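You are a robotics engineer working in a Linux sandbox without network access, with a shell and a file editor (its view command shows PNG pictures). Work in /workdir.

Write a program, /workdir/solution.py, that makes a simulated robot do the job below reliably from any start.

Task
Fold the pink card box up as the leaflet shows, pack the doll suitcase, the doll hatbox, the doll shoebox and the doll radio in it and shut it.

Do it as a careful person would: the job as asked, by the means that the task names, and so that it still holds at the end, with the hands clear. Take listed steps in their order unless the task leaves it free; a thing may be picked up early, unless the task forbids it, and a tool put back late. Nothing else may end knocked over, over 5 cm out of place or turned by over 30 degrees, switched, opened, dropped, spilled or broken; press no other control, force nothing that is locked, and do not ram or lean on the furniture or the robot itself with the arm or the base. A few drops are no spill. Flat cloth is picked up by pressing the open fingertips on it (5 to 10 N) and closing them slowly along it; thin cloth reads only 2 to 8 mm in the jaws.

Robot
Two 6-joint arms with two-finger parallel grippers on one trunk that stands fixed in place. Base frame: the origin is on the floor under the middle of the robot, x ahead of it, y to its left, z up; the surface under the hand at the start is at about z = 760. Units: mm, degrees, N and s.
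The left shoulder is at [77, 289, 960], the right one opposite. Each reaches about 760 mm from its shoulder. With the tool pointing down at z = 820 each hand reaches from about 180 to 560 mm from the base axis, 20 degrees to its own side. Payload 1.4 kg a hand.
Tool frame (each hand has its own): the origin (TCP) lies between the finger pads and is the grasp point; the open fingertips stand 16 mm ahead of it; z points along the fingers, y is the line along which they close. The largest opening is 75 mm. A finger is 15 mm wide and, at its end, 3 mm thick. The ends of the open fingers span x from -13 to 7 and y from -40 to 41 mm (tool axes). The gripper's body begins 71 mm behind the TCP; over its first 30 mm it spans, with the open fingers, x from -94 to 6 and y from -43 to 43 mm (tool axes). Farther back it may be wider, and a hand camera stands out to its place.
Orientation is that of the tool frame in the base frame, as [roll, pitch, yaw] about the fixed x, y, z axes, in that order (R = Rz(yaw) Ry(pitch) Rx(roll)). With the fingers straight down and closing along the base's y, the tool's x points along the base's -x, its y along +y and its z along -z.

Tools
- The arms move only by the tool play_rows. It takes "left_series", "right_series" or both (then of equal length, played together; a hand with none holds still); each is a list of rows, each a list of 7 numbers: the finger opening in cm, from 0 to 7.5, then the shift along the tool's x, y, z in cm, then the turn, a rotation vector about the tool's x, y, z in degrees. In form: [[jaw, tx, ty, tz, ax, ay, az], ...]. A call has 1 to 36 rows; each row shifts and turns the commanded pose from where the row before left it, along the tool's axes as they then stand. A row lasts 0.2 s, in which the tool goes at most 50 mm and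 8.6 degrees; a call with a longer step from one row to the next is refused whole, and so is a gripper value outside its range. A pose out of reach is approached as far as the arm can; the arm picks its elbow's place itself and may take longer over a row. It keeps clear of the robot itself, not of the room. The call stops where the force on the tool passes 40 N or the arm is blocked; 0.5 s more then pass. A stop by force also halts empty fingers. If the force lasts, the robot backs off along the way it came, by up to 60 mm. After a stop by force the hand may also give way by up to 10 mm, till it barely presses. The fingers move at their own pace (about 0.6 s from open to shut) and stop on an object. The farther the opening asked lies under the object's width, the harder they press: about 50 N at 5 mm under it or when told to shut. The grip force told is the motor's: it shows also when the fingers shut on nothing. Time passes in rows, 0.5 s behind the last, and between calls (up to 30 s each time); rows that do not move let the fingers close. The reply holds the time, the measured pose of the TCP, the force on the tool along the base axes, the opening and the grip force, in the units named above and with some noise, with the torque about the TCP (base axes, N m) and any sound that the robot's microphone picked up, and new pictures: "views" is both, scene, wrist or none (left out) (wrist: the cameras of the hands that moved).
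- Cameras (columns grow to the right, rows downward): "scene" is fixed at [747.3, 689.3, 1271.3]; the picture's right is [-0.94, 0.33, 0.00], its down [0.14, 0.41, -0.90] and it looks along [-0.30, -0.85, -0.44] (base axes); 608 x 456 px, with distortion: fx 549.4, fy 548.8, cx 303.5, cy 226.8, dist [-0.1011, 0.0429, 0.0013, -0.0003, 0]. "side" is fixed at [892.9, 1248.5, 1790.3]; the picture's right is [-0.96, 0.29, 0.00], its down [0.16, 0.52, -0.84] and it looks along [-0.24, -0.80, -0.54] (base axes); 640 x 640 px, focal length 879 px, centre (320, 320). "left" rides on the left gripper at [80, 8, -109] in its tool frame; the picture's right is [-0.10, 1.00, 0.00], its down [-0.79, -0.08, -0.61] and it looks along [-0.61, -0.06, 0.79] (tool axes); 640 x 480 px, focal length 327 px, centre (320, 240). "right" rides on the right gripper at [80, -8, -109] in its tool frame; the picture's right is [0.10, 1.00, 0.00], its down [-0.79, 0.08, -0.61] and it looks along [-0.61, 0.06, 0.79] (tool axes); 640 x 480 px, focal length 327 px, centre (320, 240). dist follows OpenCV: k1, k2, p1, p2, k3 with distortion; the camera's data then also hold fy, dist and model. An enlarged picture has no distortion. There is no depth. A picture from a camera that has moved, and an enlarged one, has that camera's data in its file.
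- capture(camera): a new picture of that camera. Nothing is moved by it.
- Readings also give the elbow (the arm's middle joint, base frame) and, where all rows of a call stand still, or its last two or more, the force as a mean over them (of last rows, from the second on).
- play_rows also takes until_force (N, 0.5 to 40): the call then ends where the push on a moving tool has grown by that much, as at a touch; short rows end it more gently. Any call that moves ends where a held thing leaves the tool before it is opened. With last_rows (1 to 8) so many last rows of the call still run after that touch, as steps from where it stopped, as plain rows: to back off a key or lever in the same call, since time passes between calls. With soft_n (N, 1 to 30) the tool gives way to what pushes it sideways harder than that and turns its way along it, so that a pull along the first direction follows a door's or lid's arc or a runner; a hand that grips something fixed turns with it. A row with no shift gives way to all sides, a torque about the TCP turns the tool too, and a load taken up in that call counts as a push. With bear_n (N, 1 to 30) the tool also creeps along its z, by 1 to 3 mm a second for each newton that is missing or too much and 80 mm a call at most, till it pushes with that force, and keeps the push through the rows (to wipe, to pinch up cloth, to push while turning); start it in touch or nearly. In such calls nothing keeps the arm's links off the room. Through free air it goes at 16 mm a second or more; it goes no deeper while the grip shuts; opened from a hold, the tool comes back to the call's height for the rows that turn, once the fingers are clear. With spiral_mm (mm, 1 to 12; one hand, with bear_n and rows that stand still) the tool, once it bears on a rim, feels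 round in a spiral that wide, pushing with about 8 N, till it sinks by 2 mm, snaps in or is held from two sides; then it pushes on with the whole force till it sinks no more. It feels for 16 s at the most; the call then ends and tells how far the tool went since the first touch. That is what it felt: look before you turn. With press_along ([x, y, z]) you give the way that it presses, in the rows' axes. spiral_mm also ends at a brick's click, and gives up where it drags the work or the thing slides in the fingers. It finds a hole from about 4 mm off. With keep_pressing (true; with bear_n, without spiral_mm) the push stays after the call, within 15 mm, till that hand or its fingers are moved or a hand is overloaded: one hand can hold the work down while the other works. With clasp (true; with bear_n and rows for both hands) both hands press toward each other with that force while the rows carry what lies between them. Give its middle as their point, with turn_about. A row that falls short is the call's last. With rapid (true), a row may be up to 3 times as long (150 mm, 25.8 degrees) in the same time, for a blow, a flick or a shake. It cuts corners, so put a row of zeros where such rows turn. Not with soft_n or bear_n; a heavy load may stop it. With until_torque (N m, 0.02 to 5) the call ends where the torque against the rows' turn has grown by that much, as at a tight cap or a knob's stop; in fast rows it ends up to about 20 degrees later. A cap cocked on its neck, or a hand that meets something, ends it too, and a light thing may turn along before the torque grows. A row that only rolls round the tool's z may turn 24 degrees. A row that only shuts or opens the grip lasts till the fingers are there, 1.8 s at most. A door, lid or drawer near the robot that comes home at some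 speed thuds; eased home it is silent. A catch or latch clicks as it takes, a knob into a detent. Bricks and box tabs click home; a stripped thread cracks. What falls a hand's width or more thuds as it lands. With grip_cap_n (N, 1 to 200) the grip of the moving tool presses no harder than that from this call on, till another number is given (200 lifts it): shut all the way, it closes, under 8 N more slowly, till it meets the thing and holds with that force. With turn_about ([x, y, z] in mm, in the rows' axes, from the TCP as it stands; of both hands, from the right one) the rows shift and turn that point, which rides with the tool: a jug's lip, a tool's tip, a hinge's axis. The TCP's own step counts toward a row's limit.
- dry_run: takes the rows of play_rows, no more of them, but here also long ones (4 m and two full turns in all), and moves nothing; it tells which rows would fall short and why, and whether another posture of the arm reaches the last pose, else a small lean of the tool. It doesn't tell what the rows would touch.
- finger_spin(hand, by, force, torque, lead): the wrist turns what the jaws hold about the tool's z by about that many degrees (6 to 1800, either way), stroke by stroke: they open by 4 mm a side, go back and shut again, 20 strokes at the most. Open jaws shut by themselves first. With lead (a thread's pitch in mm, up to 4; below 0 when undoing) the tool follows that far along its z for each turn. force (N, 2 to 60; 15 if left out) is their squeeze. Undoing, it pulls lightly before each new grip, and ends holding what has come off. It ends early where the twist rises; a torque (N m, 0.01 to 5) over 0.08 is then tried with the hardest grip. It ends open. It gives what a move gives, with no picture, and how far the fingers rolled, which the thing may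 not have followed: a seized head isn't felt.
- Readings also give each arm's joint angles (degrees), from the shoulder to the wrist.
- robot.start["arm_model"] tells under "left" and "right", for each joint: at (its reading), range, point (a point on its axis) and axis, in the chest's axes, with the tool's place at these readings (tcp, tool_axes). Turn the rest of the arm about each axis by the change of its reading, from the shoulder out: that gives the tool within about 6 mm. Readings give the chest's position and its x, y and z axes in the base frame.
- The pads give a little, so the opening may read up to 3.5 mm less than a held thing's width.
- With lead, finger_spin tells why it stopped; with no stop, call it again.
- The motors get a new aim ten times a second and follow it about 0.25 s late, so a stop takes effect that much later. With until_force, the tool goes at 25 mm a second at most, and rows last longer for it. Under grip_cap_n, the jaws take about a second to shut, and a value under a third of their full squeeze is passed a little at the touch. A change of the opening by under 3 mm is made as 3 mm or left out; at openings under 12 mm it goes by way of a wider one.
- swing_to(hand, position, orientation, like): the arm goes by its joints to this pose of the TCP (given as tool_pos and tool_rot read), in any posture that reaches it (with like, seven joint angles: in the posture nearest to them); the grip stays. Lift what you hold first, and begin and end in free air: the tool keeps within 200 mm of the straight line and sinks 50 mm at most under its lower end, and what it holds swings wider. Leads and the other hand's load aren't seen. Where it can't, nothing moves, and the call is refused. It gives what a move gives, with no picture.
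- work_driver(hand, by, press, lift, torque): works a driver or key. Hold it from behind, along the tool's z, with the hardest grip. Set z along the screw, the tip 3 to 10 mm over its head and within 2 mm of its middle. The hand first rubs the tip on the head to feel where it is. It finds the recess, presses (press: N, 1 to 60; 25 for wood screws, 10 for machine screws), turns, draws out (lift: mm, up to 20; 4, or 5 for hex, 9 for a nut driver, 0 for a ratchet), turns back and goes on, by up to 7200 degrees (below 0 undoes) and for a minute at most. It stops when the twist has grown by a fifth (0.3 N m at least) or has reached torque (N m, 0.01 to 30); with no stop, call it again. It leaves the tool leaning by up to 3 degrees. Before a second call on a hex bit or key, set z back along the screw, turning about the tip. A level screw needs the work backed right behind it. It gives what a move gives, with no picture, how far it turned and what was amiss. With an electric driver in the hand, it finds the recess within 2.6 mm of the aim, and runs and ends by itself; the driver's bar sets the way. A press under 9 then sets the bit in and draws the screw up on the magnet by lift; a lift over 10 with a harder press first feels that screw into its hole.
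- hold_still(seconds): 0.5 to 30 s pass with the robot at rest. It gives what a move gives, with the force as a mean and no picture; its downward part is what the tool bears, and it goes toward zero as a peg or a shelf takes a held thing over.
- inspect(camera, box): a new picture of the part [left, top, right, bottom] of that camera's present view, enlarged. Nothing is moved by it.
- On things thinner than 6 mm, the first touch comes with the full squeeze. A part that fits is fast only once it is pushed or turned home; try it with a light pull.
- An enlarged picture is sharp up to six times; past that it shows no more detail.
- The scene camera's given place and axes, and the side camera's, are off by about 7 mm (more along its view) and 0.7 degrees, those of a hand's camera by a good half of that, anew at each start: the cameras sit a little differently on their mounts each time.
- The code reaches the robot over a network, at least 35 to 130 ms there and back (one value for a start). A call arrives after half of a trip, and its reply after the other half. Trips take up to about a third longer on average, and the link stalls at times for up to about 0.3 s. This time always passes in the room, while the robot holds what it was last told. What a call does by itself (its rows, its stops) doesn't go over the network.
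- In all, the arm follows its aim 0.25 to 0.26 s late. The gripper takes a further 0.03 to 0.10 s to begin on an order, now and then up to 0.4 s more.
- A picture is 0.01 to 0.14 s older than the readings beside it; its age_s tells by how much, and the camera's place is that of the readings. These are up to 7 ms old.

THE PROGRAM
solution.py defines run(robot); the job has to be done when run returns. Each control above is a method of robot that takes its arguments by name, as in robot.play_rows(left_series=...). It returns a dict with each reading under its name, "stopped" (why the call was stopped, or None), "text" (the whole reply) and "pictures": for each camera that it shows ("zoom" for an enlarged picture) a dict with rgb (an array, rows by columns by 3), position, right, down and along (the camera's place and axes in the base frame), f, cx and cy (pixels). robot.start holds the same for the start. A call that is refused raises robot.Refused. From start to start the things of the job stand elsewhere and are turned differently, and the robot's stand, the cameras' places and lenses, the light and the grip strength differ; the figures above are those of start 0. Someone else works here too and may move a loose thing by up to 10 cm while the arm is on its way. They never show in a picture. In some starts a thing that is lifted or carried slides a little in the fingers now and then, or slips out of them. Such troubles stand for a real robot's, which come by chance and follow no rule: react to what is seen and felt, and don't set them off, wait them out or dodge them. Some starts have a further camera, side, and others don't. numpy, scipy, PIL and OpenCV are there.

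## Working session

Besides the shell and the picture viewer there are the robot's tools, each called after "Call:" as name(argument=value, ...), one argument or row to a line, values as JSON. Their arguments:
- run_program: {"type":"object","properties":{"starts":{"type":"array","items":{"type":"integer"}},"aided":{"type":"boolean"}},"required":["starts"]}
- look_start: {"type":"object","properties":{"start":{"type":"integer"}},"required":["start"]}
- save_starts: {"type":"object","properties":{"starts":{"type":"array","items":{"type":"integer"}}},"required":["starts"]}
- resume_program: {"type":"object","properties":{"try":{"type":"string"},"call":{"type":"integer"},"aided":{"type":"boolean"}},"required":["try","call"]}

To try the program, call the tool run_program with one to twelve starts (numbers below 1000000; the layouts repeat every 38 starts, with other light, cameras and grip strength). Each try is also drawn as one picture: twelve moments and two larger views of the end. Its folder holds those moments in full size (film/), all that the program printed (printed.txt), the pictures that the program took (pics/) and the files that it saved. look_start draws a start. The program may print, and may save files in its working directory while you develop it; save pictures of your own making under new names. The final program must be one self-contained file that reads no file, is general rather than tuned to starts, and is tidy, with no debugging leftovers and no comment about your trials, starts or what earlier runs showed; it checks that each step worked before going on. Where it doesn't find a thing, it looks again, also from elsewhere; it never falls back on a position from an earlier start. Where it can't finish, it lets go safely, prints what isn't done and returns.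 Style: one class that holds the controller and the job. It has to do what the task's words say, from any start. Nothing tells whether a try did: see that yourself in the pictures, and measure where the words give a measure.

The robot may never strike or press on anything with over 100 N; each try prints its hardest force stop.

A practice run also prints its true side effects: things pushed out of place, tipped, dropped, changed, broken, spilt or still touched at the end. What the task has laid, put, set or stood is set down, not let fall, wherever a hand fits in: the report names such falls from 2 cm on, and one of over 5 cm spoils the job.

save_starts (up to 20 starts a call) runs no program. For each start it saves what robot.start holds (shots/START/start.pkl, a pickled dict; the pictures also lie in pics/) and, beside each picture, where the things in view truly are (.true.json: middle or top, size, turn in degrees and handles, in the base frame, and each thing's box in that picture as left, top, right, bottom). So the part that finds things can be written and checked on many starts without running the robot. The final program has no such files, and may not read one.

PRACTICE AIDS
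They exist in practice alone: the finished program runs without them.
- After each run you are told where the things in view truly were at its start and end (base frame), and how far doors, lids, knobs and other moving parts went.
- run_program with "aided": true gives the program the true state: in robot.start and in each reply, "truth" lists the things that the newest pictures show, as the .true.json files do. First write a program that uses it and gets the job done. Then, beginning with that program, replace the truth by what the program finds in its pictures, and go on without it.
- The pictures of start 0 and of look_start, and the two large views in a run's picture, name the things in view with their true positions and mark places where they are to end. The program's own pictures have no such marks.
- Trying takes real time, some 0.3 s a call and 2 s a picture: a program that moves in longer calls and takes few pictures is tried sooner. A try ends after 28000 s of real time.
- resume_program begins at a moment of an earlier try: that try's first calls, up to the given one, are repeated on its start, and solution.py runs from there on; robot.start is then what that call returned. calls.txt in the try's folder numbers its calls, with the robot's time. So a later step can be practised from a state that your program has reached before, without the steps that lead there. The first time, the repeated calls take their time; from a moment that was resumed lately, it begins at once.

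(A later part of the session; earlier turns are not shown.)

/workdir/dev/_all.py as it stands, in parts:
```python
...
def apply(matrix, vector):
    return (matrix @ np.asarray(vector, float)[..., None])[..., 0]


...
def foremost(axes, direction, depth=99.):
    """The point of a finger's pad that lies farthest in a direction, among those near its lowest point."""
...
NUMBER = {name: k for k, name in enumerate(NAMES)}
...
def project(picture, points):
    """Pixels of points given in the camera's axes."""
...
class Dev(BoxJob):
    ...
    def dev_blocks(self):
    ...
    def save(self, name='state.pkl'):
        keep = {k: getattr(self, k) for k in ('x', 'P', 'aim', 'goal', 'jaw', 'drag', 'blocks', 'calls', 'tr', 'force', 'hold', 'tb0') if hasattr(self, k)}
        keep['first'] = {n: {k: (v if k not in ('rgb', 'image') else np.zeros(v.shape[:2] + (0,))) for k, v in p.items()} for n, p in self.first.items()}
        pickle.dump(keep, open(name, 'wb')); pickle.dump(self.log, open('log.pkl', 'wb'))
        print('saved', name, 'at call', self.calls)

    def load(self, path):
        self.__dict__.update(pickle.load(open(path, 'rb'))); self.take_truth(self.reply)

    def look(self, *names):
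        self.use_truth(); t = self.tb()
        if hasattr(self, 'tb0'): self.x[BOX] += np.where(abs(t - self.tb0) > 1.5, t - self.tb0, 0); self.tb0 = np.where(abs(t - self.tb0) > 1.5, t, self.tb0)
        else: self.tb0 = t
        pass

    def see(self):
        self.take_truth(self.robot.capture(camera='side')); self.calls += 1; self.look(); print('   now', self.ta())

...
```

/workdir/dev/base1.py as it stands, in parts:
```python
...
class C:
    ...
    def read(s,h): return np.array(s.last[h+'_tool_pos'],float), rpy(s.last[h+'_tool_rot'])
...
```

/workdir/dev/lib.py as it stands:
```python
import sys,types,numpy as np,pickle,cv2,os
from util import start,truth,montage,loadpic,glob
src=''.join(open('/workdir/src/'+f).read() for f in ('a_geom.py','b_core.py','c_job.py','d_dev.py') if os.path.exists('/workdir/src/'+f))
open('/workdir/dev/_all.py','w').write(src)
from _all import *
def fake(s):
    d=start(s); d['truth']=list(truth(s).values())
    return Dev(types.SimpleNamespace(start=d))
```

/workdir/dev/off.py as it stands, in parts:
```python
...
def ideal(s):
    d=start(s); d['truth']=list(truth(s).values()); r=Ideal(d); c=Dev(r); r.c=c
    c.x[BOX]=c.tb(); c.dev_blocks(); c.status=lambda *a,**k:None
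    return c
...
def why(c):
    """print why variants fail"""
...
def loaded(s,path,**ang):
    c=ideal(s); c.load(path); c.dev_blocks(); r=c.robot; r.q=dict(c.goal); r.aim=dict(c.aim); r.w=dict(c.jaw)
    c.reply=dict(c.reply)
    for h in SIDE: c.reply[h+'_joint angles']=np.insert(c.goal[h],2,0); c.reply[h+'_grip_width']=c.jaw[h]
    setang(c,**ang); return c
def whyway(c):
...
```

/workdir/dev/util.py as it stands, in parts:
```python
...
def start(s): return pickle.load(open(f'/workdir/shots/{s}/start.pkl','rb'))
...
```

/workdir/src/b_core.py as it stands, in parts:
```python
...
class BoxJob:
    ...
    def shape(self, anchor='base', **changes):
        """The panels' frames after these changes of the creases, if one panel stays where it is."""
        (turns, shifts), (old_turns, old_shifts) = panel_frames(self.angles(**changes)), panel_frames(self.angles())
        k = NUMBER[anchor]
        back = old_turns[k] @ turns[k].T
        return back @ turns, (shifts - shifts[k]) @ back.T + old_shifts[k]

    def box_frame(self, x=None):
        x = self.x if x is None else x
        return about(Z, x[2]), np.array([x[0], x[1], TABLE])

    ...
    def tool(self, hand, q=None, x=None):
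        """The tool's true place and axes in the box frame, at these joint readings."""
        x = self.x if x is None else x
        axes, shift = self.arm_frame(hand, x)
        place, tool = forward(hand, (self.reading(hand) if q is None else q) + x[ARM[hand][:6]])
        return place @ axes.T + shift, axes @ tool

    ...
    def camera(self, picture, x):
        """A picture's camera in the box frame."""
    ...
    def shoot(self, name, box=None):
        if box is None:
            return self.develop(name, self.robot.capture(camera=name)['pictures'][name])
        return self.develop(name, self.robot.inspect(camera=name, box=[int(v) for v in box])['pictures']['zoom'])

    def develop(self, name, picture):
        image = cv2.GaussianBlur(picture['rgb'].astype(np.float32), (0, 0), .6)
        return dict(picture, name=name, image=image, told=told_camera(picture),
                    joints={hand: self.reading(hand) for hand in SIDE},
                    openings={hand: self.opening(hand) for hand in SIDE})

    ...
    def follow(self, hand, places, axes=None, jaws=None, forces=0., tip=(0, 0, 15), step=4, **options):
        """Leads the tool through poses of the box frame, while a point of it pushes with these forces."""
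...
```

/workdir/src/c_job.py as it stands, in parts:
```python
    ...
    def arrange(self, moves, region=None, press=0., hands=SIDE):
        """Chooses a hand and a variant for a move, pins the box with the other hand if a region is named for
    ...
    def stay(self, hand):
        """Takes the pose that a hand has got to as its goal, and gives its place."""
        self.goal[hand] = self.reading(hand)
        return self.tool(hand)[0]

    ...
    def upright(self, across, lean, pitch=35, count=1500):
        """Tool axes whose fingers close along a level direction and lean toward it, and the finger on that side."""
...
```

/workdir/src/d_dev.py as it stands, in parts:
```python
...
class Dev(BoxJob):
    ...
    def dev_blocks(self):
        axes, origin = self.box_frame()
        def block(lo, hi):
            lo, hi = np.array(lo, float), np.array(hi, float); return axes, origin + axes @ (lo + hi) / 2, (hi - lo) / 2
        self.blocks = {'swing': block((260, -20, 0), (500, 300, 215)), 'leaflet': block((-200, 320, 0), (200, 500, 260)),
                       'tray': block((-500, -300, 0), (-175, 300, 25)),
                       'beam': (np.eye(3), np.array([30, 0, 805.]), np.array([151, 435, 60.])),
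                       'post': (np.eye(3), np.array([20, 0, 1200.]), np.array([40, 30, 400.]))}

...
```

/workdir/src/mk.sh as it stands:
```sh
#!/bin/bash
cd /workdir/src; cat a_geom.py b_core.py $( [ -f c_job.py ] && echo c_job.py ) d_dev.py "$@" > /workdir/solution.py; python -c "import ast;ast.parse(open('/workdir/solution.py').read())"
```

Call:
resume_program(
  try="040_start25",
  call=127,
  aided=true,
)

```text
start 25: the program ran to its end; ended at 448 s after 28 calls; force stops 0; side effects: none; picture: runs/044_start25/film.png
truly, at the start (base frame, mm): pink card box middle [397.0, -119.0, 761.0], turned -125.0 degrees; doll suitcase middle [655.0, 205.0, 773.0], turned 163.0 degrees; pink card box inside top [399.0, -120.0, 763.0], turned -125.0 degrees; doll hatbox middle [569.0, 235.0, 773.0], turned 159.0 degrees; doll shoebox middle [624.0, 125.0, 773.0], turned 152.0 degrees; doll radio middle [539.0, 158.0, 772.0], turned 165.0 degrees; pink card box inner wall middle [275.0, -32.0, 761.0], turned to 0.0 degrees (shut 90.0, open 0.0); pink card box wall top middle [297.0, -48.0, 761.0], turned to -0.0 degrees (shut 90.0, open 0.0); pink card box front wall middle [319.0, -64.0, 761.0], turned to -0.0 degrees (shut 90.0, open 0.0); pink card box right front ear middle [248.0, -161.0, 761.0], turned to -0.0 degrees (shut 90.0, open 0.0); pink card box right side middle [328.0, -217.0, 761.0], turned to 0.0 degrees (shut 90.0, open 0.0); pink card box left front ear middle [387.0, 36.0, 761.0], turned to -0.0 degrees (shut 90.0, open 0.0); pink card box left side middle [467.0, -20.0, 761.0], turned to 0.0 degrees (shut 90.0, open 0.0); pink card box back wall middle [476.0, -174.0, 761.0], turned to -0.0 degrees (shut 90.0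, open 0.0); pink card box right back ear middle [406.0, -272.0, 761.0], turned to 0.0 degrees (shut 90.0, open 0.0); small white tray middle [597.0, 180.0, 765.0], turned 159.0 degrees
truly, at the end (base frame, mm): pink card box middle [397.0, -121.0, 762.0], turned -126.0 degrees; doll suitcase middle [655.0, 205.0, 773.0], turned 163.0 degrees; pink card box inside top [399.0, -122.0, 763.0], turned -126.0 degrees; doll hatbox middle [569.0, 235.0, 773.0], turned 159.0 degrees; doll shoebox middle [624.0, 125.0, 773.0], turned 152.0 degrees; doll radio middle [539.0, 158.0, 772.0], turned 165.0 degrees; pink card box wall top middle [342.0, -80.0, 810.0], turned to 77.3 degrees (shut 90.0, open 0.0); pink card box inner wall middle [345.0, -83.0, 787.0], turned to 101.7 degrees (shut 90.0, open 0.0); pink card box front wall middle [339.0, -79.0, 786.0], turned to 89.6 degrees (shut 90.0, open 0.0); pink card box left front ear middle [381.0, -26.0, 785.0], turned to 89.6 degrees (shut 90.0, open 0.0); pink card box back wall middle [475.0, -177.0, 762.0], turned to 1.4 degrees (shut 90.0, open 0.0); pink card box right back ear middle [411.0, -216.0, 785.0], turned to 92.7 degrees (shut 90.0, open 0.0); pink card box left back ear middle [491.0, -103.0, 785.0], turned to 93.9 degrees (shut 90.0, open 0.0); pink card box right side middle [341.0, -199.0, 786.0], turned to 90.1 degrees (shut 90.0, open 0.0); pink card box left side middle [453.0, -43.0, 786.0], turned to 91.6 degrees (shut 90.0, open 0.0); pink card box right front ear middle [302.0, -135.0, 785.0], turned to 89.6 degrees (shut 90.0, open 0.0)
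truly, parts that move: pink card box inner wall turns from 90 (shut) to 0 (open) degrees: 0 at the start, 0 to 108.3 on the way, 101.7 at the end; pink card box wall top turns from 90 (shut) to 0 (open) degrees: -0 at the start, -0 to 97.4 on the way, 77.3 at the end; pink card box front wall turns from 90 (shut) to 0 (open) degrees: -0 at the start, -0 to 90.8 on the way, 89.6 at the end; pink card box right front ear turns from 90 (shut) to 0 (open) degrees: -0 at the start, -0 to 96.7 on the way, 89.6 at the end; pink card box right side turns from 90 (shut) to 0 (open) degrees: 0 at the start, 0 to 90.1 on the way, 90.1 at the end; pink card box left front ear turns from 90 (shut) to 0 (open) degrees: -0 at the start, -0 to 96.7 on the way, 89.6 at the end; pink card box left side turns from 90 (shut) to 0 (open) degrees: 0 at the start, 0 to 91.8 on the way, 91.6 at the end; pink card box back wall turns from 90 (shut) to 0 (open) degrees: -0 at the start, -0 to 1.4 on the way, 1.4 at the end
   3.1  2.4] F [ 0.3 -8.8  0.6] w 0.0   t=412/21
133   key 1 tip [ -27.5 -165.3   34.3] err [0.2 3.6 2.9] F [-0.6 -5.1 -0.4] w 0.0 front=19 top=2 inner=2  t=414/24
134   key 2 tip [ -27.1 -153.6   57. ] err [0.7 0.3 1.6] F [ 0.3 -2.7 -1.1] w 0.0 front=31 top=6 inner=5  t=416/27
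135   key 3 tip [ -27.6 -140.    71. ] err [ 0.2 -7.1 -0.3] F [ 0.2 -6.2  0.2] w 0.0 front=39 top=9 inner=8  t=417/30
136   key 4 tip [ -26.8 -110.9   88.9] err [ 0.9 -3.4  8.1] F [-0.4 -5.3  2.9] w 0.0 front=57 top=11 inner=10  t=419/33
137   key 5 tip [-26.2 -75.1  87. ] err [1.6 4.6 4.3] F [ 0.9 -4.  -0.4] w 0.0 front=84 top=7 inner=6  t=420/36
138 l steer tip [-27.5 -57.9  84.4] err [ 0.2  3.7 -1.1] F [-0.9 -8.2  1.2] w 0.0 front=91 top=14 inner=11  t=422/38
      share 0.8539351636477994
139 l steer tip [-26.5 -59.8  78. ] err [1.2 2.6 1.9] F [1. 1. 4.] w 24.3 top=29 inner=14 earR=96 earL=96  t=423/40
      share 0.829831312068617
140 l steer tip [-27.3 -60.9  64.9] err [0.4 5.  2.3] F [0.2 0.3 3.4] w 49.1 top=48 earR=97 earL=97  t=424/43
      share 0.8423111629160143
141 l steer tip [-26.3 -60.8  50.5] err [1.4 4.3 1.6] F [0.1 0.4 4.8] w 58.0 top=66 inner=13  t=425/45
      share 0.8897697482398429
142 l steer tip [-28.  -58.3  36. ] err [-0.2  3.8 -2.2] F [ 0.9 -0.1  3.9] w 51.5 front=89 top=92 inner=11 earR=93 earL=93  t=427/47
      share 0.8325033335416798
143 down tip [-29.5 -56.8   5.8] err [-1.8 -0.8 -2.7] F [-0.5 -3.8  5.8] w 32.0 top=97 inner=54 earR=90 earL=90  t=430/52
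144 l roll_front tip [-27.5 -55.9   7.2] err [ 0.2  0.1 -6.2] F [ 0.6  3.9 -3.1] w 34.0 front=88 top=96 inner=52  t=431/56
145 clamp tip [-26.6 -60.3   7.8] err [ 1.1 -4.3 -5.6] F [0.1 2.1 0. ] w 22.9 front=90 top=84 inner=79  t=433/60
15.7
146 press 6 tip [-28.5 -62.9   5.6] err [-1.9 -2.6 -2.2] F [ 0.9 -2.   6.1] w 19.3 top=76 inner=92  t=434/63
147 press 12 tip [-28.3 -65.8   4.2] err [-1.8 -5.5 -3.6] F [ 0.3 -3.3 10.7] w 14.6 top=69 inner=104  t=435/65
148 press 18 tip [-28.4 -69.2   2.5] err [-1.9 -8.9 -5.3] F [-0.1  0.4 17.2] w 9.4 top=72 inner=108  t=436/68
149 press 24 tip [-29.8 -70.7   0.5] err [ -3.3 -10.4  -7.4] F [-0.1 -0.2 21.8] w 9.2   t=437/70
151 open tip [-27.6 -73.7   6.2] err [ 2.2 -3.   5.7] F [ 0.1 -1.7  1.4] w 26.1 top=76 inner=103  t=440/78
152   key 0 tip [-24.4 -61.7   9.9] err [ 2.4 -1.   2.1] F [-0.3 -5.1  0.3] w 26.3   t=442/80
153   key 1 tip [-26.4 -60.4  75.1] err [ 0.5  0.3 -2.7] F [ 0.5 -0.9 -1.1] w 26.1 top=77 inner=102  t=445/84
   now 
saved state.pkl at call 155
```

```bash
cd /workdir
cd src; cat > e10.py <<'E'


def run(robot):
    c = Dev(robot); c.load('/workdir/runs/044_start25/state.pkl'); c.dev_blocks(); c.look()
    h = 'left'; p, R = c.tool(h, c.goal[h]); tip = foremost(R, -Z)
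    at = np.array([-26, -67, 52.]) - R @ tip
    c.follow(h, at + 10 * Z, jaws=4); c.follow(h, at)
    for f in (5, 10, 15, 20, 26):
        c.follow(h, at, forces=-f * Z, tip=tip); c.shoot(h)
    c.follow(h, [at, at + 30 * Z]); c.see(); c.save()
E
./mk.sh e10.py
```

```text
(no output)
```

Call:
resume_program(
  try="044_start25",
  call=155,
  aided=true,
)

```text
start 25: the program ran to its end; ended at 460 s after 14 calls; force stops 0; side effects: none; picture: runs/045_start25/film.png
truly, at the start (base frame, mm): pink card box middle [397.0, -119.0, 761.0], turned -125.0 degrees; doll suitcase middle [655.0, 205.0, 773.0], turned 163.0 degrees; pink card box inside top [399.0, -120.0, 763.0], turned -125.0 degrees; doll hatbox middle [569.0, 235.0, 773.0], turned 159.0 degrees; doll shoebox middle [624.0, 125.0, 773.0], turned 152.0 degrees; doll radio middle [539.0, 158.0, 772.0], turned 165.0 degrees; pink card box inner wall middle [275.0, -32.0, 761.0], turned to 0.0 degrees (shut 90.0, open 0.0); pink card box wall top middle [297.0, -48.0, 761.0], turned to -0.0 degrees (shut 90.0, open 0.0); pink card box front wall middle [319.0, -64.0, 761.0], turned to -0.0 degrees (shut 90.0, open 0.0); pink card box right front ear middle [248.0, -161.0, 761.0], turned to -0.0 degrees (shut 90.0, open 0.0); pink card box right side middle [328.0, -217.0, 761.0], turned to 0.0 degrees (shut 90.0, open 0.0); pink card box left front ear middle [387.0, 36.0, 761.0], turned to -0.0 degrees (shut 90.0, open 0.0); pink card box left side middle [467.0, -20.0, 761.0], turned to 0.0 degrees (shut 90.0, open 0.0); pink card box back wall middle [476.0, -174.0, 761.0], turned to -0.0 degrees (shut 90.0, open 0.0); pink card box right back ear middle [406.0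, -272.0, 761.0], turned to 0.0 degrees (shut 90.0, open 0.0); small white tray middle [597.0, 180.0, 765.0], turned 159.0 degrees
truly, at the end (base frame, mm): pink card box middle [397.0, -121.0, 762.0], turned -126.0 degrees; doll suitcase middle [655.0, 205.0, 773.0], turned 163.0 degrees; pink card box inside top [399.0, -121.0, 763.0], turned -126.0 degrees; doll hatbox middle [569.0, 235.0, 773.0], turned 159.0 degrees; doll shoebox middle [624.0, 125.0, 773.0], turned 152.0 degrees; doll radio middle [539.0, 158.0, 772.0], turned 165.0 degrees; pink card box wall top middle [342.0, -80.0, 810.0], turned to 89.0 degrees (shut 90.0, open 0.0); pink card box inner wall middle [345.0, -83.0, 786.0], turned to 90.2 degrees (shut 90.0, open 0.0); pink card box front wall middle [339.0, -78.0, 786.0], turned to 89.4 degrees (shut 90.0, open 0.0); pink card box back wall middle [475.0, -177.0, 762.0], turned to 1.3 degrees (shut 90.0, open 0.0); pink card box right back ear middle [411.0, -216.0, 785.0], turned to 92.7 degrees (shut 90.0, open 0.0); pink card box left back ear middle [491.0, -103.0, 785.0], turned to 93.9 degrees (shut 90.0, open 0.0); pink card box right side middle [341.0, -199.0, 786.0], turned to 90.1 degrees (shut 90.0, open 0.0); pink card box left side middle [453.0, -43.0, 786.0], turned to 91.6 degrees (shut 90.0, open 0.0); pink card box lid middle [548.0, -229.0, 766.0], turned to 1.3 degrees (shut 90.0, open 0.0); pink card box right lid wing middle [486.0, -320.0, 766.0], turned to 0.0 degrees (shut 90.0, open 0.0)
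truly, parts that move: pink card box inner wall turns from 90 (shut) to 0 (open) degrees: 0 at the start, 0 to 108.3 on the way, 90.2 at the end; pink card box wall top turns from 90 (shut) to 0 (open) degrees: -0 at the start, -0 to 97.4 on the way, 89 at the end; pink card box front wall turns from 90 (shut) to 0 (open) degrees: -0 at the start, -0 to 90.8 on the way, 89.4 at the end; pink card box right front ear turns from 90 (shut) to 0 (open) degrees: -0 at the start, -0 to 96.7 on the way, 89.6 at the end; pink card box right side turns from 90 (shut) to 0 (open) degrees: 0 at the start, 0 to 90.1 on the way, 90.1 at the end; pink card box left front ear turns from 90 (shut) to 0 (open) degrees: -0 at the start, -0 to 96.7 on the way, 89.6 at the end; pink card box left side turns from 90 (shut) to 0 (open) degrees: 0 at the start, 0 to 91.8 on the way, 91.6 at the end; pink card box back wall turns from 90 (shut) to 0 (open) degrees: -0 at the start, -0 to 1.4 on the way, 1.3 at the end
156 l run tip [-19.5 -66.4  61.7] err [ 0.8  0.6 -3.5] F [-0.3  3.  -0.2] w 4.3 front=90 top=77 inner=102 back=1 sideR=90 sideL=92 earR=90 earL=90 rearR=93 rearL=94 box [ 397. -121. -126.] t=449/83
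157 l run tip [-20.1 -64.6  56. ] err [0.3 2.3 0.8] F [-0.4 -2.4  1.3] w 4.3   t=450/84
   !! 158 ['heard: click, click']
158 l run tip [-26.  -65.4  50.1] err [-0.   1.6 -1.9] F [-0.5  1.8  5. ] w 4.3 top=81 inner=98  t=451/85
160 l run tip [-27.1 -65.9  49. ] err [-1.1  1.1 -3. ] F [0.1 0.8 8.9] w 4.3   t=452/88
162 l run tip [-27.4 -65.5  48.2] err [-1.4  1.5 -3.8] F [-0.7  1.8 14.2] w 4.3   t=454/90
164 l run tip [-27.8 -65.9  46.5] err [-1.8  1.1 -5.5] F [ 0.6  0.2 18. ] w 4.3 top=85 inner=94  t=455/92
166 l run tip [-28.4 -68.1  43.4] err [-2.4 -1.1 -8.6] F [-0.1  1.7 22.8] w 4.3 top=89 inner=90  t=456/95
168 l run tip [-20.8 -66.5  81.2] err [-0.5  0.4 -4. ] F [-1.3  0.3 -0.4] w 4.3   t=460/100
   now 
saved state.pkl at call 169
```

```bash
cd /workdir
cd src; cat >> c_job.py <<'E'

    def raise_lid(self):
        """Lifts the lid by the friction of a fingertip on an edge, and pushes it on until the back wall has stood up."""
        totals = np.r_[0, 0, 0, 8, 18, 30, 45, 65, 85, 105, 122, 138]
        lids = np.interp(totals, [0, 25, 101, 180], [0, 11, 11, 90])
        shapes = [self.shape(back=total - lid, lid=lid) for total, lid in zip(totals, lids)]
        depths = np.interp(totals, [30, 70, 105, 122], [0, 14, 18, 0])
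        moves = []
        for name, spot in (('wingR', (114, 238.4)), ('wingL', (-114, 238.4)), ('flap', (40, 293.5))):
            axes, side, merit = self.upright(Y, (3, 8))
            jaws = np.full(len(totals), 30.)
            tips = foremost(axes, -Z) + np.outer(side * 15, Y)
            path = np.array([turns[NUMBER[name]] @ [spot[0], spot[1] - 22 * (total > 110), 0] + shifts[NUMBER[name]]
                             for total, (turns, shifts) in zip(totals, shapes)]) - np.outer(depths, Z)
            path[:2] += [[0, 6, 30], [0, 6, 0]]
            moves.append(SimpleNamespace(places=path - apply(axes, tips)[:, None], axes=axes[:, None], jaws=jaws, tip=tips, shapes=shapes,
                                         merit=merit, touch=('table', 'flap', 'lid'), skip=(name,)))
        hand, move = self.arrange(moves, ((-70, -35), (70, 55)), -22 * Z)
        forces = np.c_[0 * totals, -np.interp(totals, [15, 45, 90, 138], [5, 2.2, 1.4, 1.2]),
                       np.interp(totals, [0, 8, 45, 90, 138], [-1, 1.2, .6, 0, -1.4])]
        self.follow(hand, move.places[1] - 1.5 * Z, move.axes[1], tip=move.tip)
        self.follow(hand, self.stay(hand), forces=forces[2] - Z, tip=move.tip)
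        path = move.places[3:] + np.outer(np.interp(totals[3:], [30, 70], [1, 0]), self.stay(hand) - move.places[2])
        self.follow(hand, path, forces=forces[3:], tip=move.tip, step=6)
        self.follow(hand, [*path[:3:-1], path[4] + 40 * Z + 10 * Y], tip=move.tip, step=10)
E
cat > e11.py <<'E'


def run(robot):
    c = Dev(robot); c.load('/workdir/runs/045_start25/state.pkl'); c.dev_blocks(); c.look()
    c.split = ('raise_lid',)
    c.raise_lid(); c.see(); c.save()
E
./mk.sh e11.py; cd ../dev; cat > t37.py <<'E'
from off import *
c=loaded(25,'/workdir/runs/045_start25/state.pkl'); why(c); whyway(c)
c.raise_lid()
E
time python t37.py
```

```text
  opt left 0 reach 0 / 1500 best []
     room per key [-226. -225. -219. -219. -215. -206. -186. -147.  -97.  -44.  -20.    4.]
  opt right 0 reach 361 / 1500 best []
     key 0 {'swing': (16.8, 0.32), 'leaflet': (-25.2, 0.0)}
     key 1 {'swing': (13.2, 0.3), 'leaflet': (-25.2, 0.0)}
     key 2 {'swing': (16.3, 0.33), 'leaflet': (-19.0, 0.0)}
     key 3 {'swing': (19.5, 0.38), 'leaflet': (-17.8, 0.0)}
     key 4 {'swing': (21.0, 0.38), 'leaflet': (-12.6, 0.0)}
     key 5 {'swing': (26.1, 0.38), 'leaflet': (-0.3, 0.0)}
     key 6 {'swing': (36.5, 0.38)}
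     key 10 {'swing': (51.7, 0.47)}
     key 11 {'swing': (41.2, 0.43)}
  opt left 0 reach 0 / 1500 best []
     room per key [-231. -228. -222. -223. -221. -213. -195. -158. -109.  -57.  -34.  -10.]
  opt right 0 reach 0 / 1500 best []
     room per key [-15. -14. -10. -11. -11.  -8.   1.  22.  39.  47.  52.  57.]
  opt left 0 reach 0 / 1500 best []
     room per key [-277. -277. -271. -269. -264. -252. -227. -177. -113.  -41.   -8.   17.]
  opt right 0 reach 24 / 1500 best []
     key 0 {'swing': (-1.3, 0.0), 'leaflet': (-77.7, 0.0)}
     key 1 {'swing': (-6.2, 0.0), 'leaflet': (-80.2, 0.0)}
     key 2 {'swing': (-0.4, 0.0), 'leaflet': (-74.0, 0.0)}
     key 3 {'swing': (6.4, 0.42), 'leaflet': (-72.3, 0.0)}
     key 4 {'leaflet': (-45.0, 0.0)}
     key 5 {'leaflet': (-5.6, 0.0)}Traceback (most recent call last):
  File "/workdir/dev/t37.py", line 3, in <module>
    c.raise_lid()
    ~~~~~~~~~~~^^
  File "/workdir/dev/_all.py", line 1087, in raise_lid
    hand, move = self.arrange(moves, ((-70, -35), (70, 55)), -22 * Z)
                 ~~~~~~~~~~~~^^^^^^^^^^^^^^^^^^^^^^^^^^^^^^^^^^^^^^^^
  File "/workdir/dev/_all.py", line 1219, in arrange
    t = time.time(); r = super().arrange(move, *a, **k); h, m = r
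                         ~~~~~~~~~~~~~~~^^^^^^^^^^^^^^^
  File "/workdir/dev/_all.py", line 833, in arrange
    raise Trouble('no pose of the arms reaches the place')
_all.Trouble: no pose of the arms reaches the place

real	0m0.989s
user	0m1.051s
sys	0m0.060s
```

```bash
cd /workdir/dev; cat util.py; ls ../shots/25/pics; python - <<'E'
from util import *
ims=[]
for s in (25,8,3,13):
    for n in ('scene','side'):
        f=glob.glob(f'/workdir/shots/{s}/pics/*{n}.png')
        if f:
            im=np.array(Image.open(f[0]).convert('RGB')); ims.append(cv2.resize(im,(int(im.shape[1]*456/im.shape[0]),456)))
        else: ims.append(np.zeros((456,456,3),np.uint8))
rows=[np.hstack(ims[i:i+2]) for i in range(0,8,2)]
Image.fromarray(np.vstack(rows[:2])).save('/workdir/m1.png'); Image.fromarray(np.vstack(rows[2:])).save('/workdir/m2.png')
print([s for s in range(38) if not glob.glob(f'/workdir/shots/{s}/pics/*side.png')])
E
```

```text
import json,glob,pickle,numpy as np,cv2
from PIL import Image
def truth(s):
    T={}
    for f in glob.glob(f'/workdir/shots/{s}/pics/*.true.json'):
        for t in json.load(open(f))['things']: T[t['name']]=t
    return T
def start(s): return pickle.load(open(f'/workdir/shots/{s}/start.pkl','rb'))
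def Rz(a):
    a=np.radians(a); return np.array([[np.cos(a),-np.sin(a),0],[np.sin(a),np.cos(a),0],[0,0,1]])
def proj(p,P):
    R=np.array([p['right'],p['down'],p['along']],float)
    q=(np.asarray(P,float)-np.array(p['position']))@R.T
    x=q[...,0]/q[...,2]; y=q[...,1]/q[...,2]
    if 'dist' in p:
        k1,k2,p1,p2,k3=p['dist']; r2=x*x+y*y; g=1+k1*r2+k2*r2*r2+k3*r2**3
        x,y=x*g+2*p1*x*y+p2*(r2+2*x*x), y*g+p1*(r2+2*y*y)+2*p2*x*y
    u=np.stack([p['f']*x+p['cx'],p.get('fy',p['f'])*y+p['cy']],-1)
    u[q[...,2]<=0]=-1e4
    return u
def rect(p,c,yaw,x0,x1,y0,y1,sc,z=763):
    X,Y=np.meshgrid(np.arange(x0,x1,1/sc),np.arange(y1,y0,-1/sc))
    P=np.stack([X,Y,0*X],-1)@Rz(yaw).T+np.array([c[0],c[1],z])
    u=proj(p,P).astype(np.float32)
    return cv2.remap(p['rgb'],u[...,0],u[...,1],cv2.INTER_CUBIC)
def loadpic(path):
    p=json.load(open(path[:-4]+'.json')); p['rgb']=np.array(Image.open(path).convert('RGB')); return p
def montage(ims,n,out):
    h=max(i.shape[0] for i in ims); w=max(i.shape[1] for i in ims)
    W=np.zeros((h*((len(ims)+n-1)//n),w*n,3),np.uint8)
    for k,i in enumerate(ims): W[(k//n)*h:(k//n)*h+i.shape[0],(k%n)*w:(k%n)*w+i.shape[1]]=i
    Image.fromarray(W).save(out)
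000_left.json
000_left.png
000_left.true.json
000_right.json
000_right.png
000_right.true.json
000_scene.json
000_scene.png
000_scene.true.json
000_side.json
000_side.png
000_side.true.json
[]
```

View /workdir/m1.png

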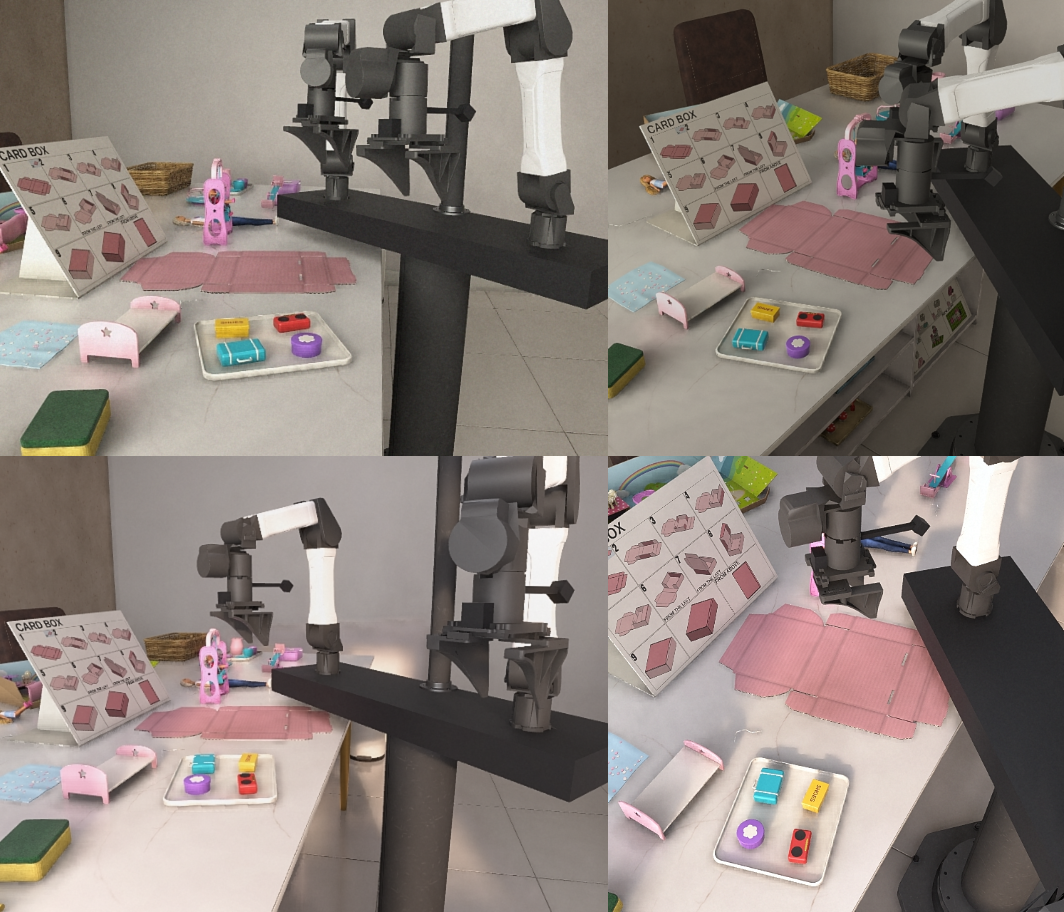

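View /workdir/m2.png

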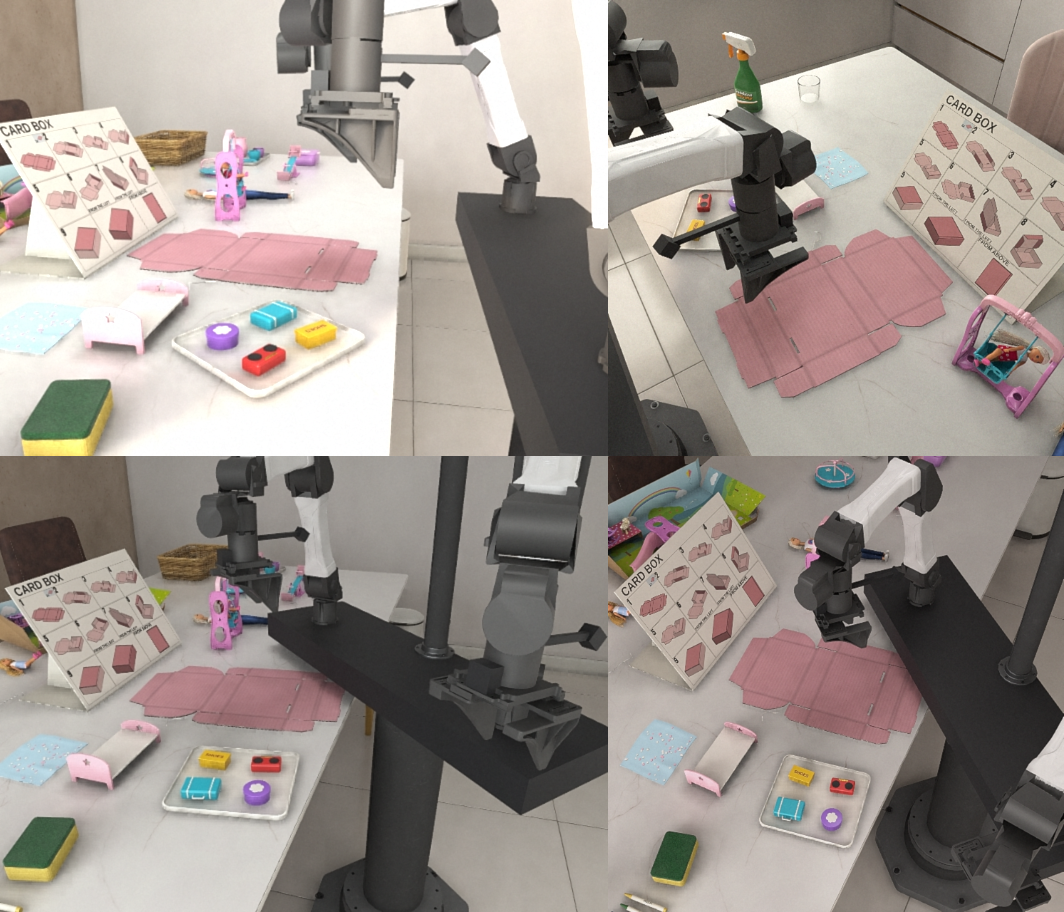

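```bash
cd /workdir/dev; cat > t38.py <<'E'
from off import *
from scipy.optimize import least_squares
c=ideal(25); P={n:c.develop(n,p) for n,p in start(25)['pictures'].items()}
def px(n,p):
    A,e=c.camera(P[n],c.x); return project(P[n],(p-e)@A)
for name,a,b in (('TR',(106,137),(223,114)),('BR',(172,240),(286,271)),('BL',(83,296),(125,342)),('swing top near',(215,160),(342,172)),('swing top far',(224,156),(372,148)),('swing foot near',(212,245),(335,283)),('bed foot',(80,322),(68,415)),('bed head',(180,298),(190,385))):
    r=least_squares(lambda p:np.r_[px('scene',p)-a,px('side',p)-b],[0,200,50.]); print(name,r.x,r.fun)
E
python t38.py
```

```text
TR [278.3 416.8 256.3] [ 1.4  1.4 -1.1 -1.1]
BR [192.3 237.3   1.5] [ 4.9  5.4 -3.3 -4.8]
BL [-178.9  327.4    6.5] [ 0.3  0.4 -0.3 -0.4]
swing top near [245.1 140.1 197.4] [ 2.   2.1 -1.3 -1.7]
swing top far [375.7 137.4 200.3] [ 0.2  0.2 -0.1 -0.2]
swing foot near [227.3 146.7 -20.1] [ 4.4  5.  -2.7 -4.4]
bed foot [-420.5  232.4   54.3] [ 3.4  3.7 -3.1 -4.5]
bed head [-260.4  138.4   31.2] [ 0.8  1.  -0.6 -1. ]
```

```bash
cd /workdir/src; python - <<'E'
s=open('d_dev.py').read()
s=s.replace("""        axes, origin = self.box_frame()
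        def block""","""        axes, origin = self.box_frame(np.array([397, -119, -125.3]))
        u, v = np.array([.983, -.184, 0]), np.array([.102, .544, .833]); w = np.cross(v, u)
        leaflet = axes @ np.c_[u, v, -w], origin + axes @ (np.array([13, 295, 0]) + 155 * v + 40 * w), np.array([220, 160, 40.])
        def block""")
s=s.replace("block((260, -20, 0), (500, 300, 215)), 'leaflet': block((-200, 320, 0), (200, 500, 260)),","block((235, 85, 0), (400, 195, 210)), 'leaflet': leaflet,")
open('d_dev.py','w').write(s)
E
cd ../dev; time python t37.py
```

```text
  opt left 0 reach 0 / 1500 best []
     room per key [-226. -225. -219. -219. -215. -206. -186. -147.  -97.  -44.  -20.    4.]
  opt right 8 reach 361 / 1500 best [2.5]
     key 5 {'swing': (11.0, 0.22)}
     key 6 {'swing': (19.1, 0.15)}
     key 7 {'swing': (42.0, 0.43)}
  opt left 0 reach 0 / 1500 best []
     room per key [-231. -228. -222. -223. -221. -213. -195. -158. -109.  -57.  -34.  -10.]
  opt right 0 reach 0 / 1500 best []
     room per key [-15. -14. -10. -11. -11.  -8.   1.  22.  39.  47.  52.  57.]
  opt left 0 reach 0 / 1500 best []
     room per key [-277. -277. -271. -269. -264. -252. -227. -177. -113.  -41.   -8.   17.]
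  opt right 0 reach 24 / 1500 best []
     key 0 {'leaflet': (-0.1, 0.0)}
     key 1 {'leaflet': (-16.7, 0.0)}
     key 2 {'leaflet': (-11.8, 0.0)}
     key 3 {'leaflet': (5.1, 0.25)}
  opt left 0 reach 562 / 2500 best []
     key 1 {'lid': (17.4, 0.08), 'flap': (23.6, 0.05)}Traceback (most recent call last):
  File "/workdir/dev/t37.py", line 3, in <module>
    c.raise_lid()
    ~~~~~~~~~~~^^
  File "/workdir/dev/_all.py", line 1087, in raise_lid
    hand, move = self.arrange(moves, ((-70, -35), (70, 55)), -22 * Z)
                 ~~~~~~~~~~~~^^^^^^^^^^^^^^^^^^^^^^^^^^^^^^^^^^^^^^^^
  File "/workdir/dev/_all.py", line 1221, in arrange
    t = time.time(); r = super().arrange(move, *a, **k); h, m = r
                         ~~~~~~~~~~~~~~~^^^^^^^^^^^^^^^
  File "/workdir/dev/_all.py", line 833, in arrange
    raise Trouble('no pose of the arms reaches the place')
_all.Trouble: no pose of the arms reaches the place

real	0m2.317s
user	0m2.502s
sys	0m0.120s
```

```bash
cd /workdir/dev; cat t30.py | head -30; python t30.py 2>&1 | head -42; cat t35.py
```

```text
from lib import *
rows=[]
for s in range(38):
    T=truth(s); b=T['pink card box']; c=np.array(b['centre'][:2]); R=about(Z,b['yaw'])[:2,:2]
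    L=(arm_foot('left')[:2]-c)@R; Rr=(arm_foot('right')[:2]-c)@R
    it=[np.array(T[n]['centre'][:2]) for n in T if n.startswith('doll')]
    dl=[np.linalg.norm(i-arm_foot('left')[:2]) for i in it]; dr=[np.linalg.norm(i-arm_foot('right')[:2]) for i in it]
    rows.append((np.linalg.norm(L),f"{s:2d} c={c.round()} yaw={b['yaw']:.0f} L={L.round()} |{np.linalg.norm(L):.0f}| R={Rr.round()} |{np.linalg.norm(Rr):.0f}| items best {np.max(np.minimum(dl,dr)):.0f} L{max(dl):.0f} R{max(dr):.0f} side={'side' in start(s)['pictures']}"))
for r in sorted(rows): print(r[1])
34 c=[370. -38.] yaw=-139 L=[  12. -458.] |459| R=[406.  -6.] |406| items best 593 L593 R744 side=True
 9 c=[ 283. -105.] yaw=-130 L=[-167. -431.] |462| R=[293. -45.] |296| items best 575 L575 R714 side=True
32 c=[381. -39.] yaw=-135 L=[ -13. -467.] |467| R=[412. -42.] |414| items best 627 L627 R801 side=True
33 c=[ 340. -101.] yaw=-162 L=[ 142. -468.] |489| R=[328. 103.] |344| items best 538 L538 R702 side=True
11 c=[ 263. -173.] yaw=-161 L=[  38. -513.] |515| R=[233.  54.] |239| items best 523 L523 R600 side=True
14 c=[ 317. -146.] yaw=-124 L=[-226. -462.] |515| R=[ 271. -127.] |300| items best 578 L578 R725 side=True
 4 c=[ 373. -109.] yaw=-152 L=[  84. -508.] |515| R=[366.  22.] |367| items best 598 L598 R718 side=True
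13 c=[ 301. -158.] yaw=-128 L=[-213. -472.] |518| R=[ 260. -102.] |280| items best 515 L515 R641 side=True
26 c=[ 280. -182.] yaw=-124 L=[-277. -452.] |530| R=[ 221. -116.] |250| items best 607 L607 R719 side=True
17 c=[ 260. -195.] yaw=-134 L=[-217. -488.] |534| R=[214. -71.] |226| items best 539 L539 R644 side=True
23 c=[ 280. -190.] yaw=-115 L=[-351. -406.] |537| R=[ 193. -153.] |246| items best 527 L527 R644 side=True
37 c=[ 338. -160.] yaw=-134 L=[-138. -520.] |537| R=[ 294. -103.] |311| items best 522 L522 R645 side=True
25 c=[ 397. -119.] yaw=-125 L=[-150. -516.] |538| R=[ 342. -172.] |383| items best 603 L603 R780 side=True
 6 c=[ 282. -190.] yaw=-137 L=[-172. -510.] |538| R=[237. -71.] |248| items best 581 L581 R592 side=True
18 c=[ 280. -192.] yaw=-135 L=[-192. -503.] |539| R=[232. -79.] |245| items best 612 L612 R700 side=True
 1 c=[ 334. -171.] yaw=-148 L=[ -17. -545.] |545| R=[301. -36.] |303| items best 621 L621 R657 side=True
12 c=[ 400. -126.] yaw=-142 L=[   6. -545.] |545| R=[375. -72.] |382| items best 674 L674 R797 side=True
31 c=[ 358. -167.] yaw=-118 L=[-272. -482.] |554| R=[ 257. -201.] |326| items best 610 L610 R672 side=True
 7 c=[ 313. -193.] yaw=-148 L=[ -47. -552.] |554| R=[271. -43.] |275| items best 541 L541 R625 side=True
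28 c=[ 363. -168.] yaw=-147 L=[  -1. -558.] |558| R=[326. -54.] |331| items best 583 L583 R662 side=True
19 c=[ 339. -216.] yaw=-120 L=[-307. -500.] |587| R=[ 212. -200.] |291| items best 673 L673 R725 side=True
35 c=[ 376. -203.] yaw=-151 L=[  33. -593.] |594| R=[323. -68.] |331| items best 616 L639 R663 side=True
 5 c=[ 416. -180.] yaw=-61 L=[-592.  -79.] |598| R=[ -68. -370.] |376| items best 476 L476 R672 side=True
15 c=[ 370. -212.] yaw=-112 L=[-359. -479.] |599| R=[ 198. -254.] |322| items best 676 L676 R793 side=True
30 c=[ 444. -160.] yaw=-127 L=[-136. -584.] |599| R=[ 343. -222.] |409| items best 692 L692 R794 side=True
21 c=[ 315. -245.] yaw=-159 L=[  43. -600.] |602| R=[258. -40.] |261| items best 532 L532 R599 side=True
27 c=[ 437. -169.] yaw=-111 L=[-303. -520.] |602| R=[ 257. -305.] |399| items best 492 L492 R645 side=True
22 c=[ 421. -183.] yaw=-120 L=[-238. -554.] |603| R=[ 282. -254.] |379| items best 723 L723 R805 side=True
 0 c=[ 411. -192.] yaw=-137 L=[ -79. -599.] |604| R=[ 330. -160.] |367| items best 641 L641 R705 side=True
 8 c=[ 286. -273.] yaw=-123 L=[-357. -502.] |616| R=[ 146. -175.] |228| items best 574 L585 R605 side=True
10 c=[ 468. -182.] yaw=-91 L=[-475. -416.] |631| R=[ 125. -406.] |425| items best 485 L485 R666 side=True
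29 c=[ 470. -185.] yaw=-109 L=[-325. -546.] |635| R=[ 242. -350.] |426| items best 475 L475 R646 side=True
20 c=[ 492. -173.] yaw=-115 L=[-246. -591.] |641| R=[ 298. -338.] |450| items best 497 L497 R652 side=True
24 c=[ 368. -271.] yaw=-128 L=[-260. -594.] |649| R=[ 212. -225.] |309| items best 645 L654 R688 side=True
36 c=[ 443. -229.] yaw=-67 L=[-637. -146.] |653| R=[ -84. -380.] |390| items best 410 L410 R599 side=True
 2 c=[ 350. -290.] yaw=-108 L=[-472. -458.] |657| R=[  99. -273.] |290| items best 607 L640 R610 side=True
16 c=[ 486. -212.] yaw=-103 L=[-403. -530.] |666| R=[ 182. -395.] |435| items best 519 L519 R724 side=True
 3 c=[ 504. -202.] yaw=-94 L=[-470. -478.] |670| R=[ 129. -436.] |455| items best 470 L470 R636 side=True
from lib import *
from util import rect
import sys
ims=[]
for s in map(int,sys.argv[1:]):
    d=start(s); T=truth(s); b=T['pink card box']; c=np.array(b['centre'][:2])
    sc=.45; x0,x1,y0,y1=-520,400,-260,480
    im=rect(d['pictures']['side'],c,-135,x0,x1,y0,y1,sc,761).copy()
    im=np.clip(im*(200/np.percentile(im,90)),0,255).astype(np.uint8)
    Rt=about(Z,-135)[:2,:2]
    def px(p):
        u=(np.array(p)-c)@Rt; return (int((u[0]-x0)*sc),int((y1-u[1])*sc))
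    R=about(Z,b['yaw'])[:2,:2]
    for n,(_,_,_,o,_) in PANELS.items():
        cv2.polylines(im,[np.array([px(R@p+c) for p in o])],True,(255,255,0),1)
    cv2.line(im,px((181,520)),px((181,-720)),(0,255,255),1)
    for y in (300,-300): cv2.circle(im,px((60,y)),5,(0,255,0),-1)
    for u in range(-500,400,100):
        for v in range(-200,480,100): cv2.circle(im,px(Rt@[u,v]+c),1,(0,0,255),-1)
    if 'twist tie' in T: cv2.circle(im,px(T['twist tie']['centre'][:2]),4,(255,0,0),1); print(s,T['twist tie'])
    cv2.putText(im,str(s),(5,20),0,.7,(0,255,0),2); ims.append(im)
montage(ims,4,'/workdir/m1.png')
```

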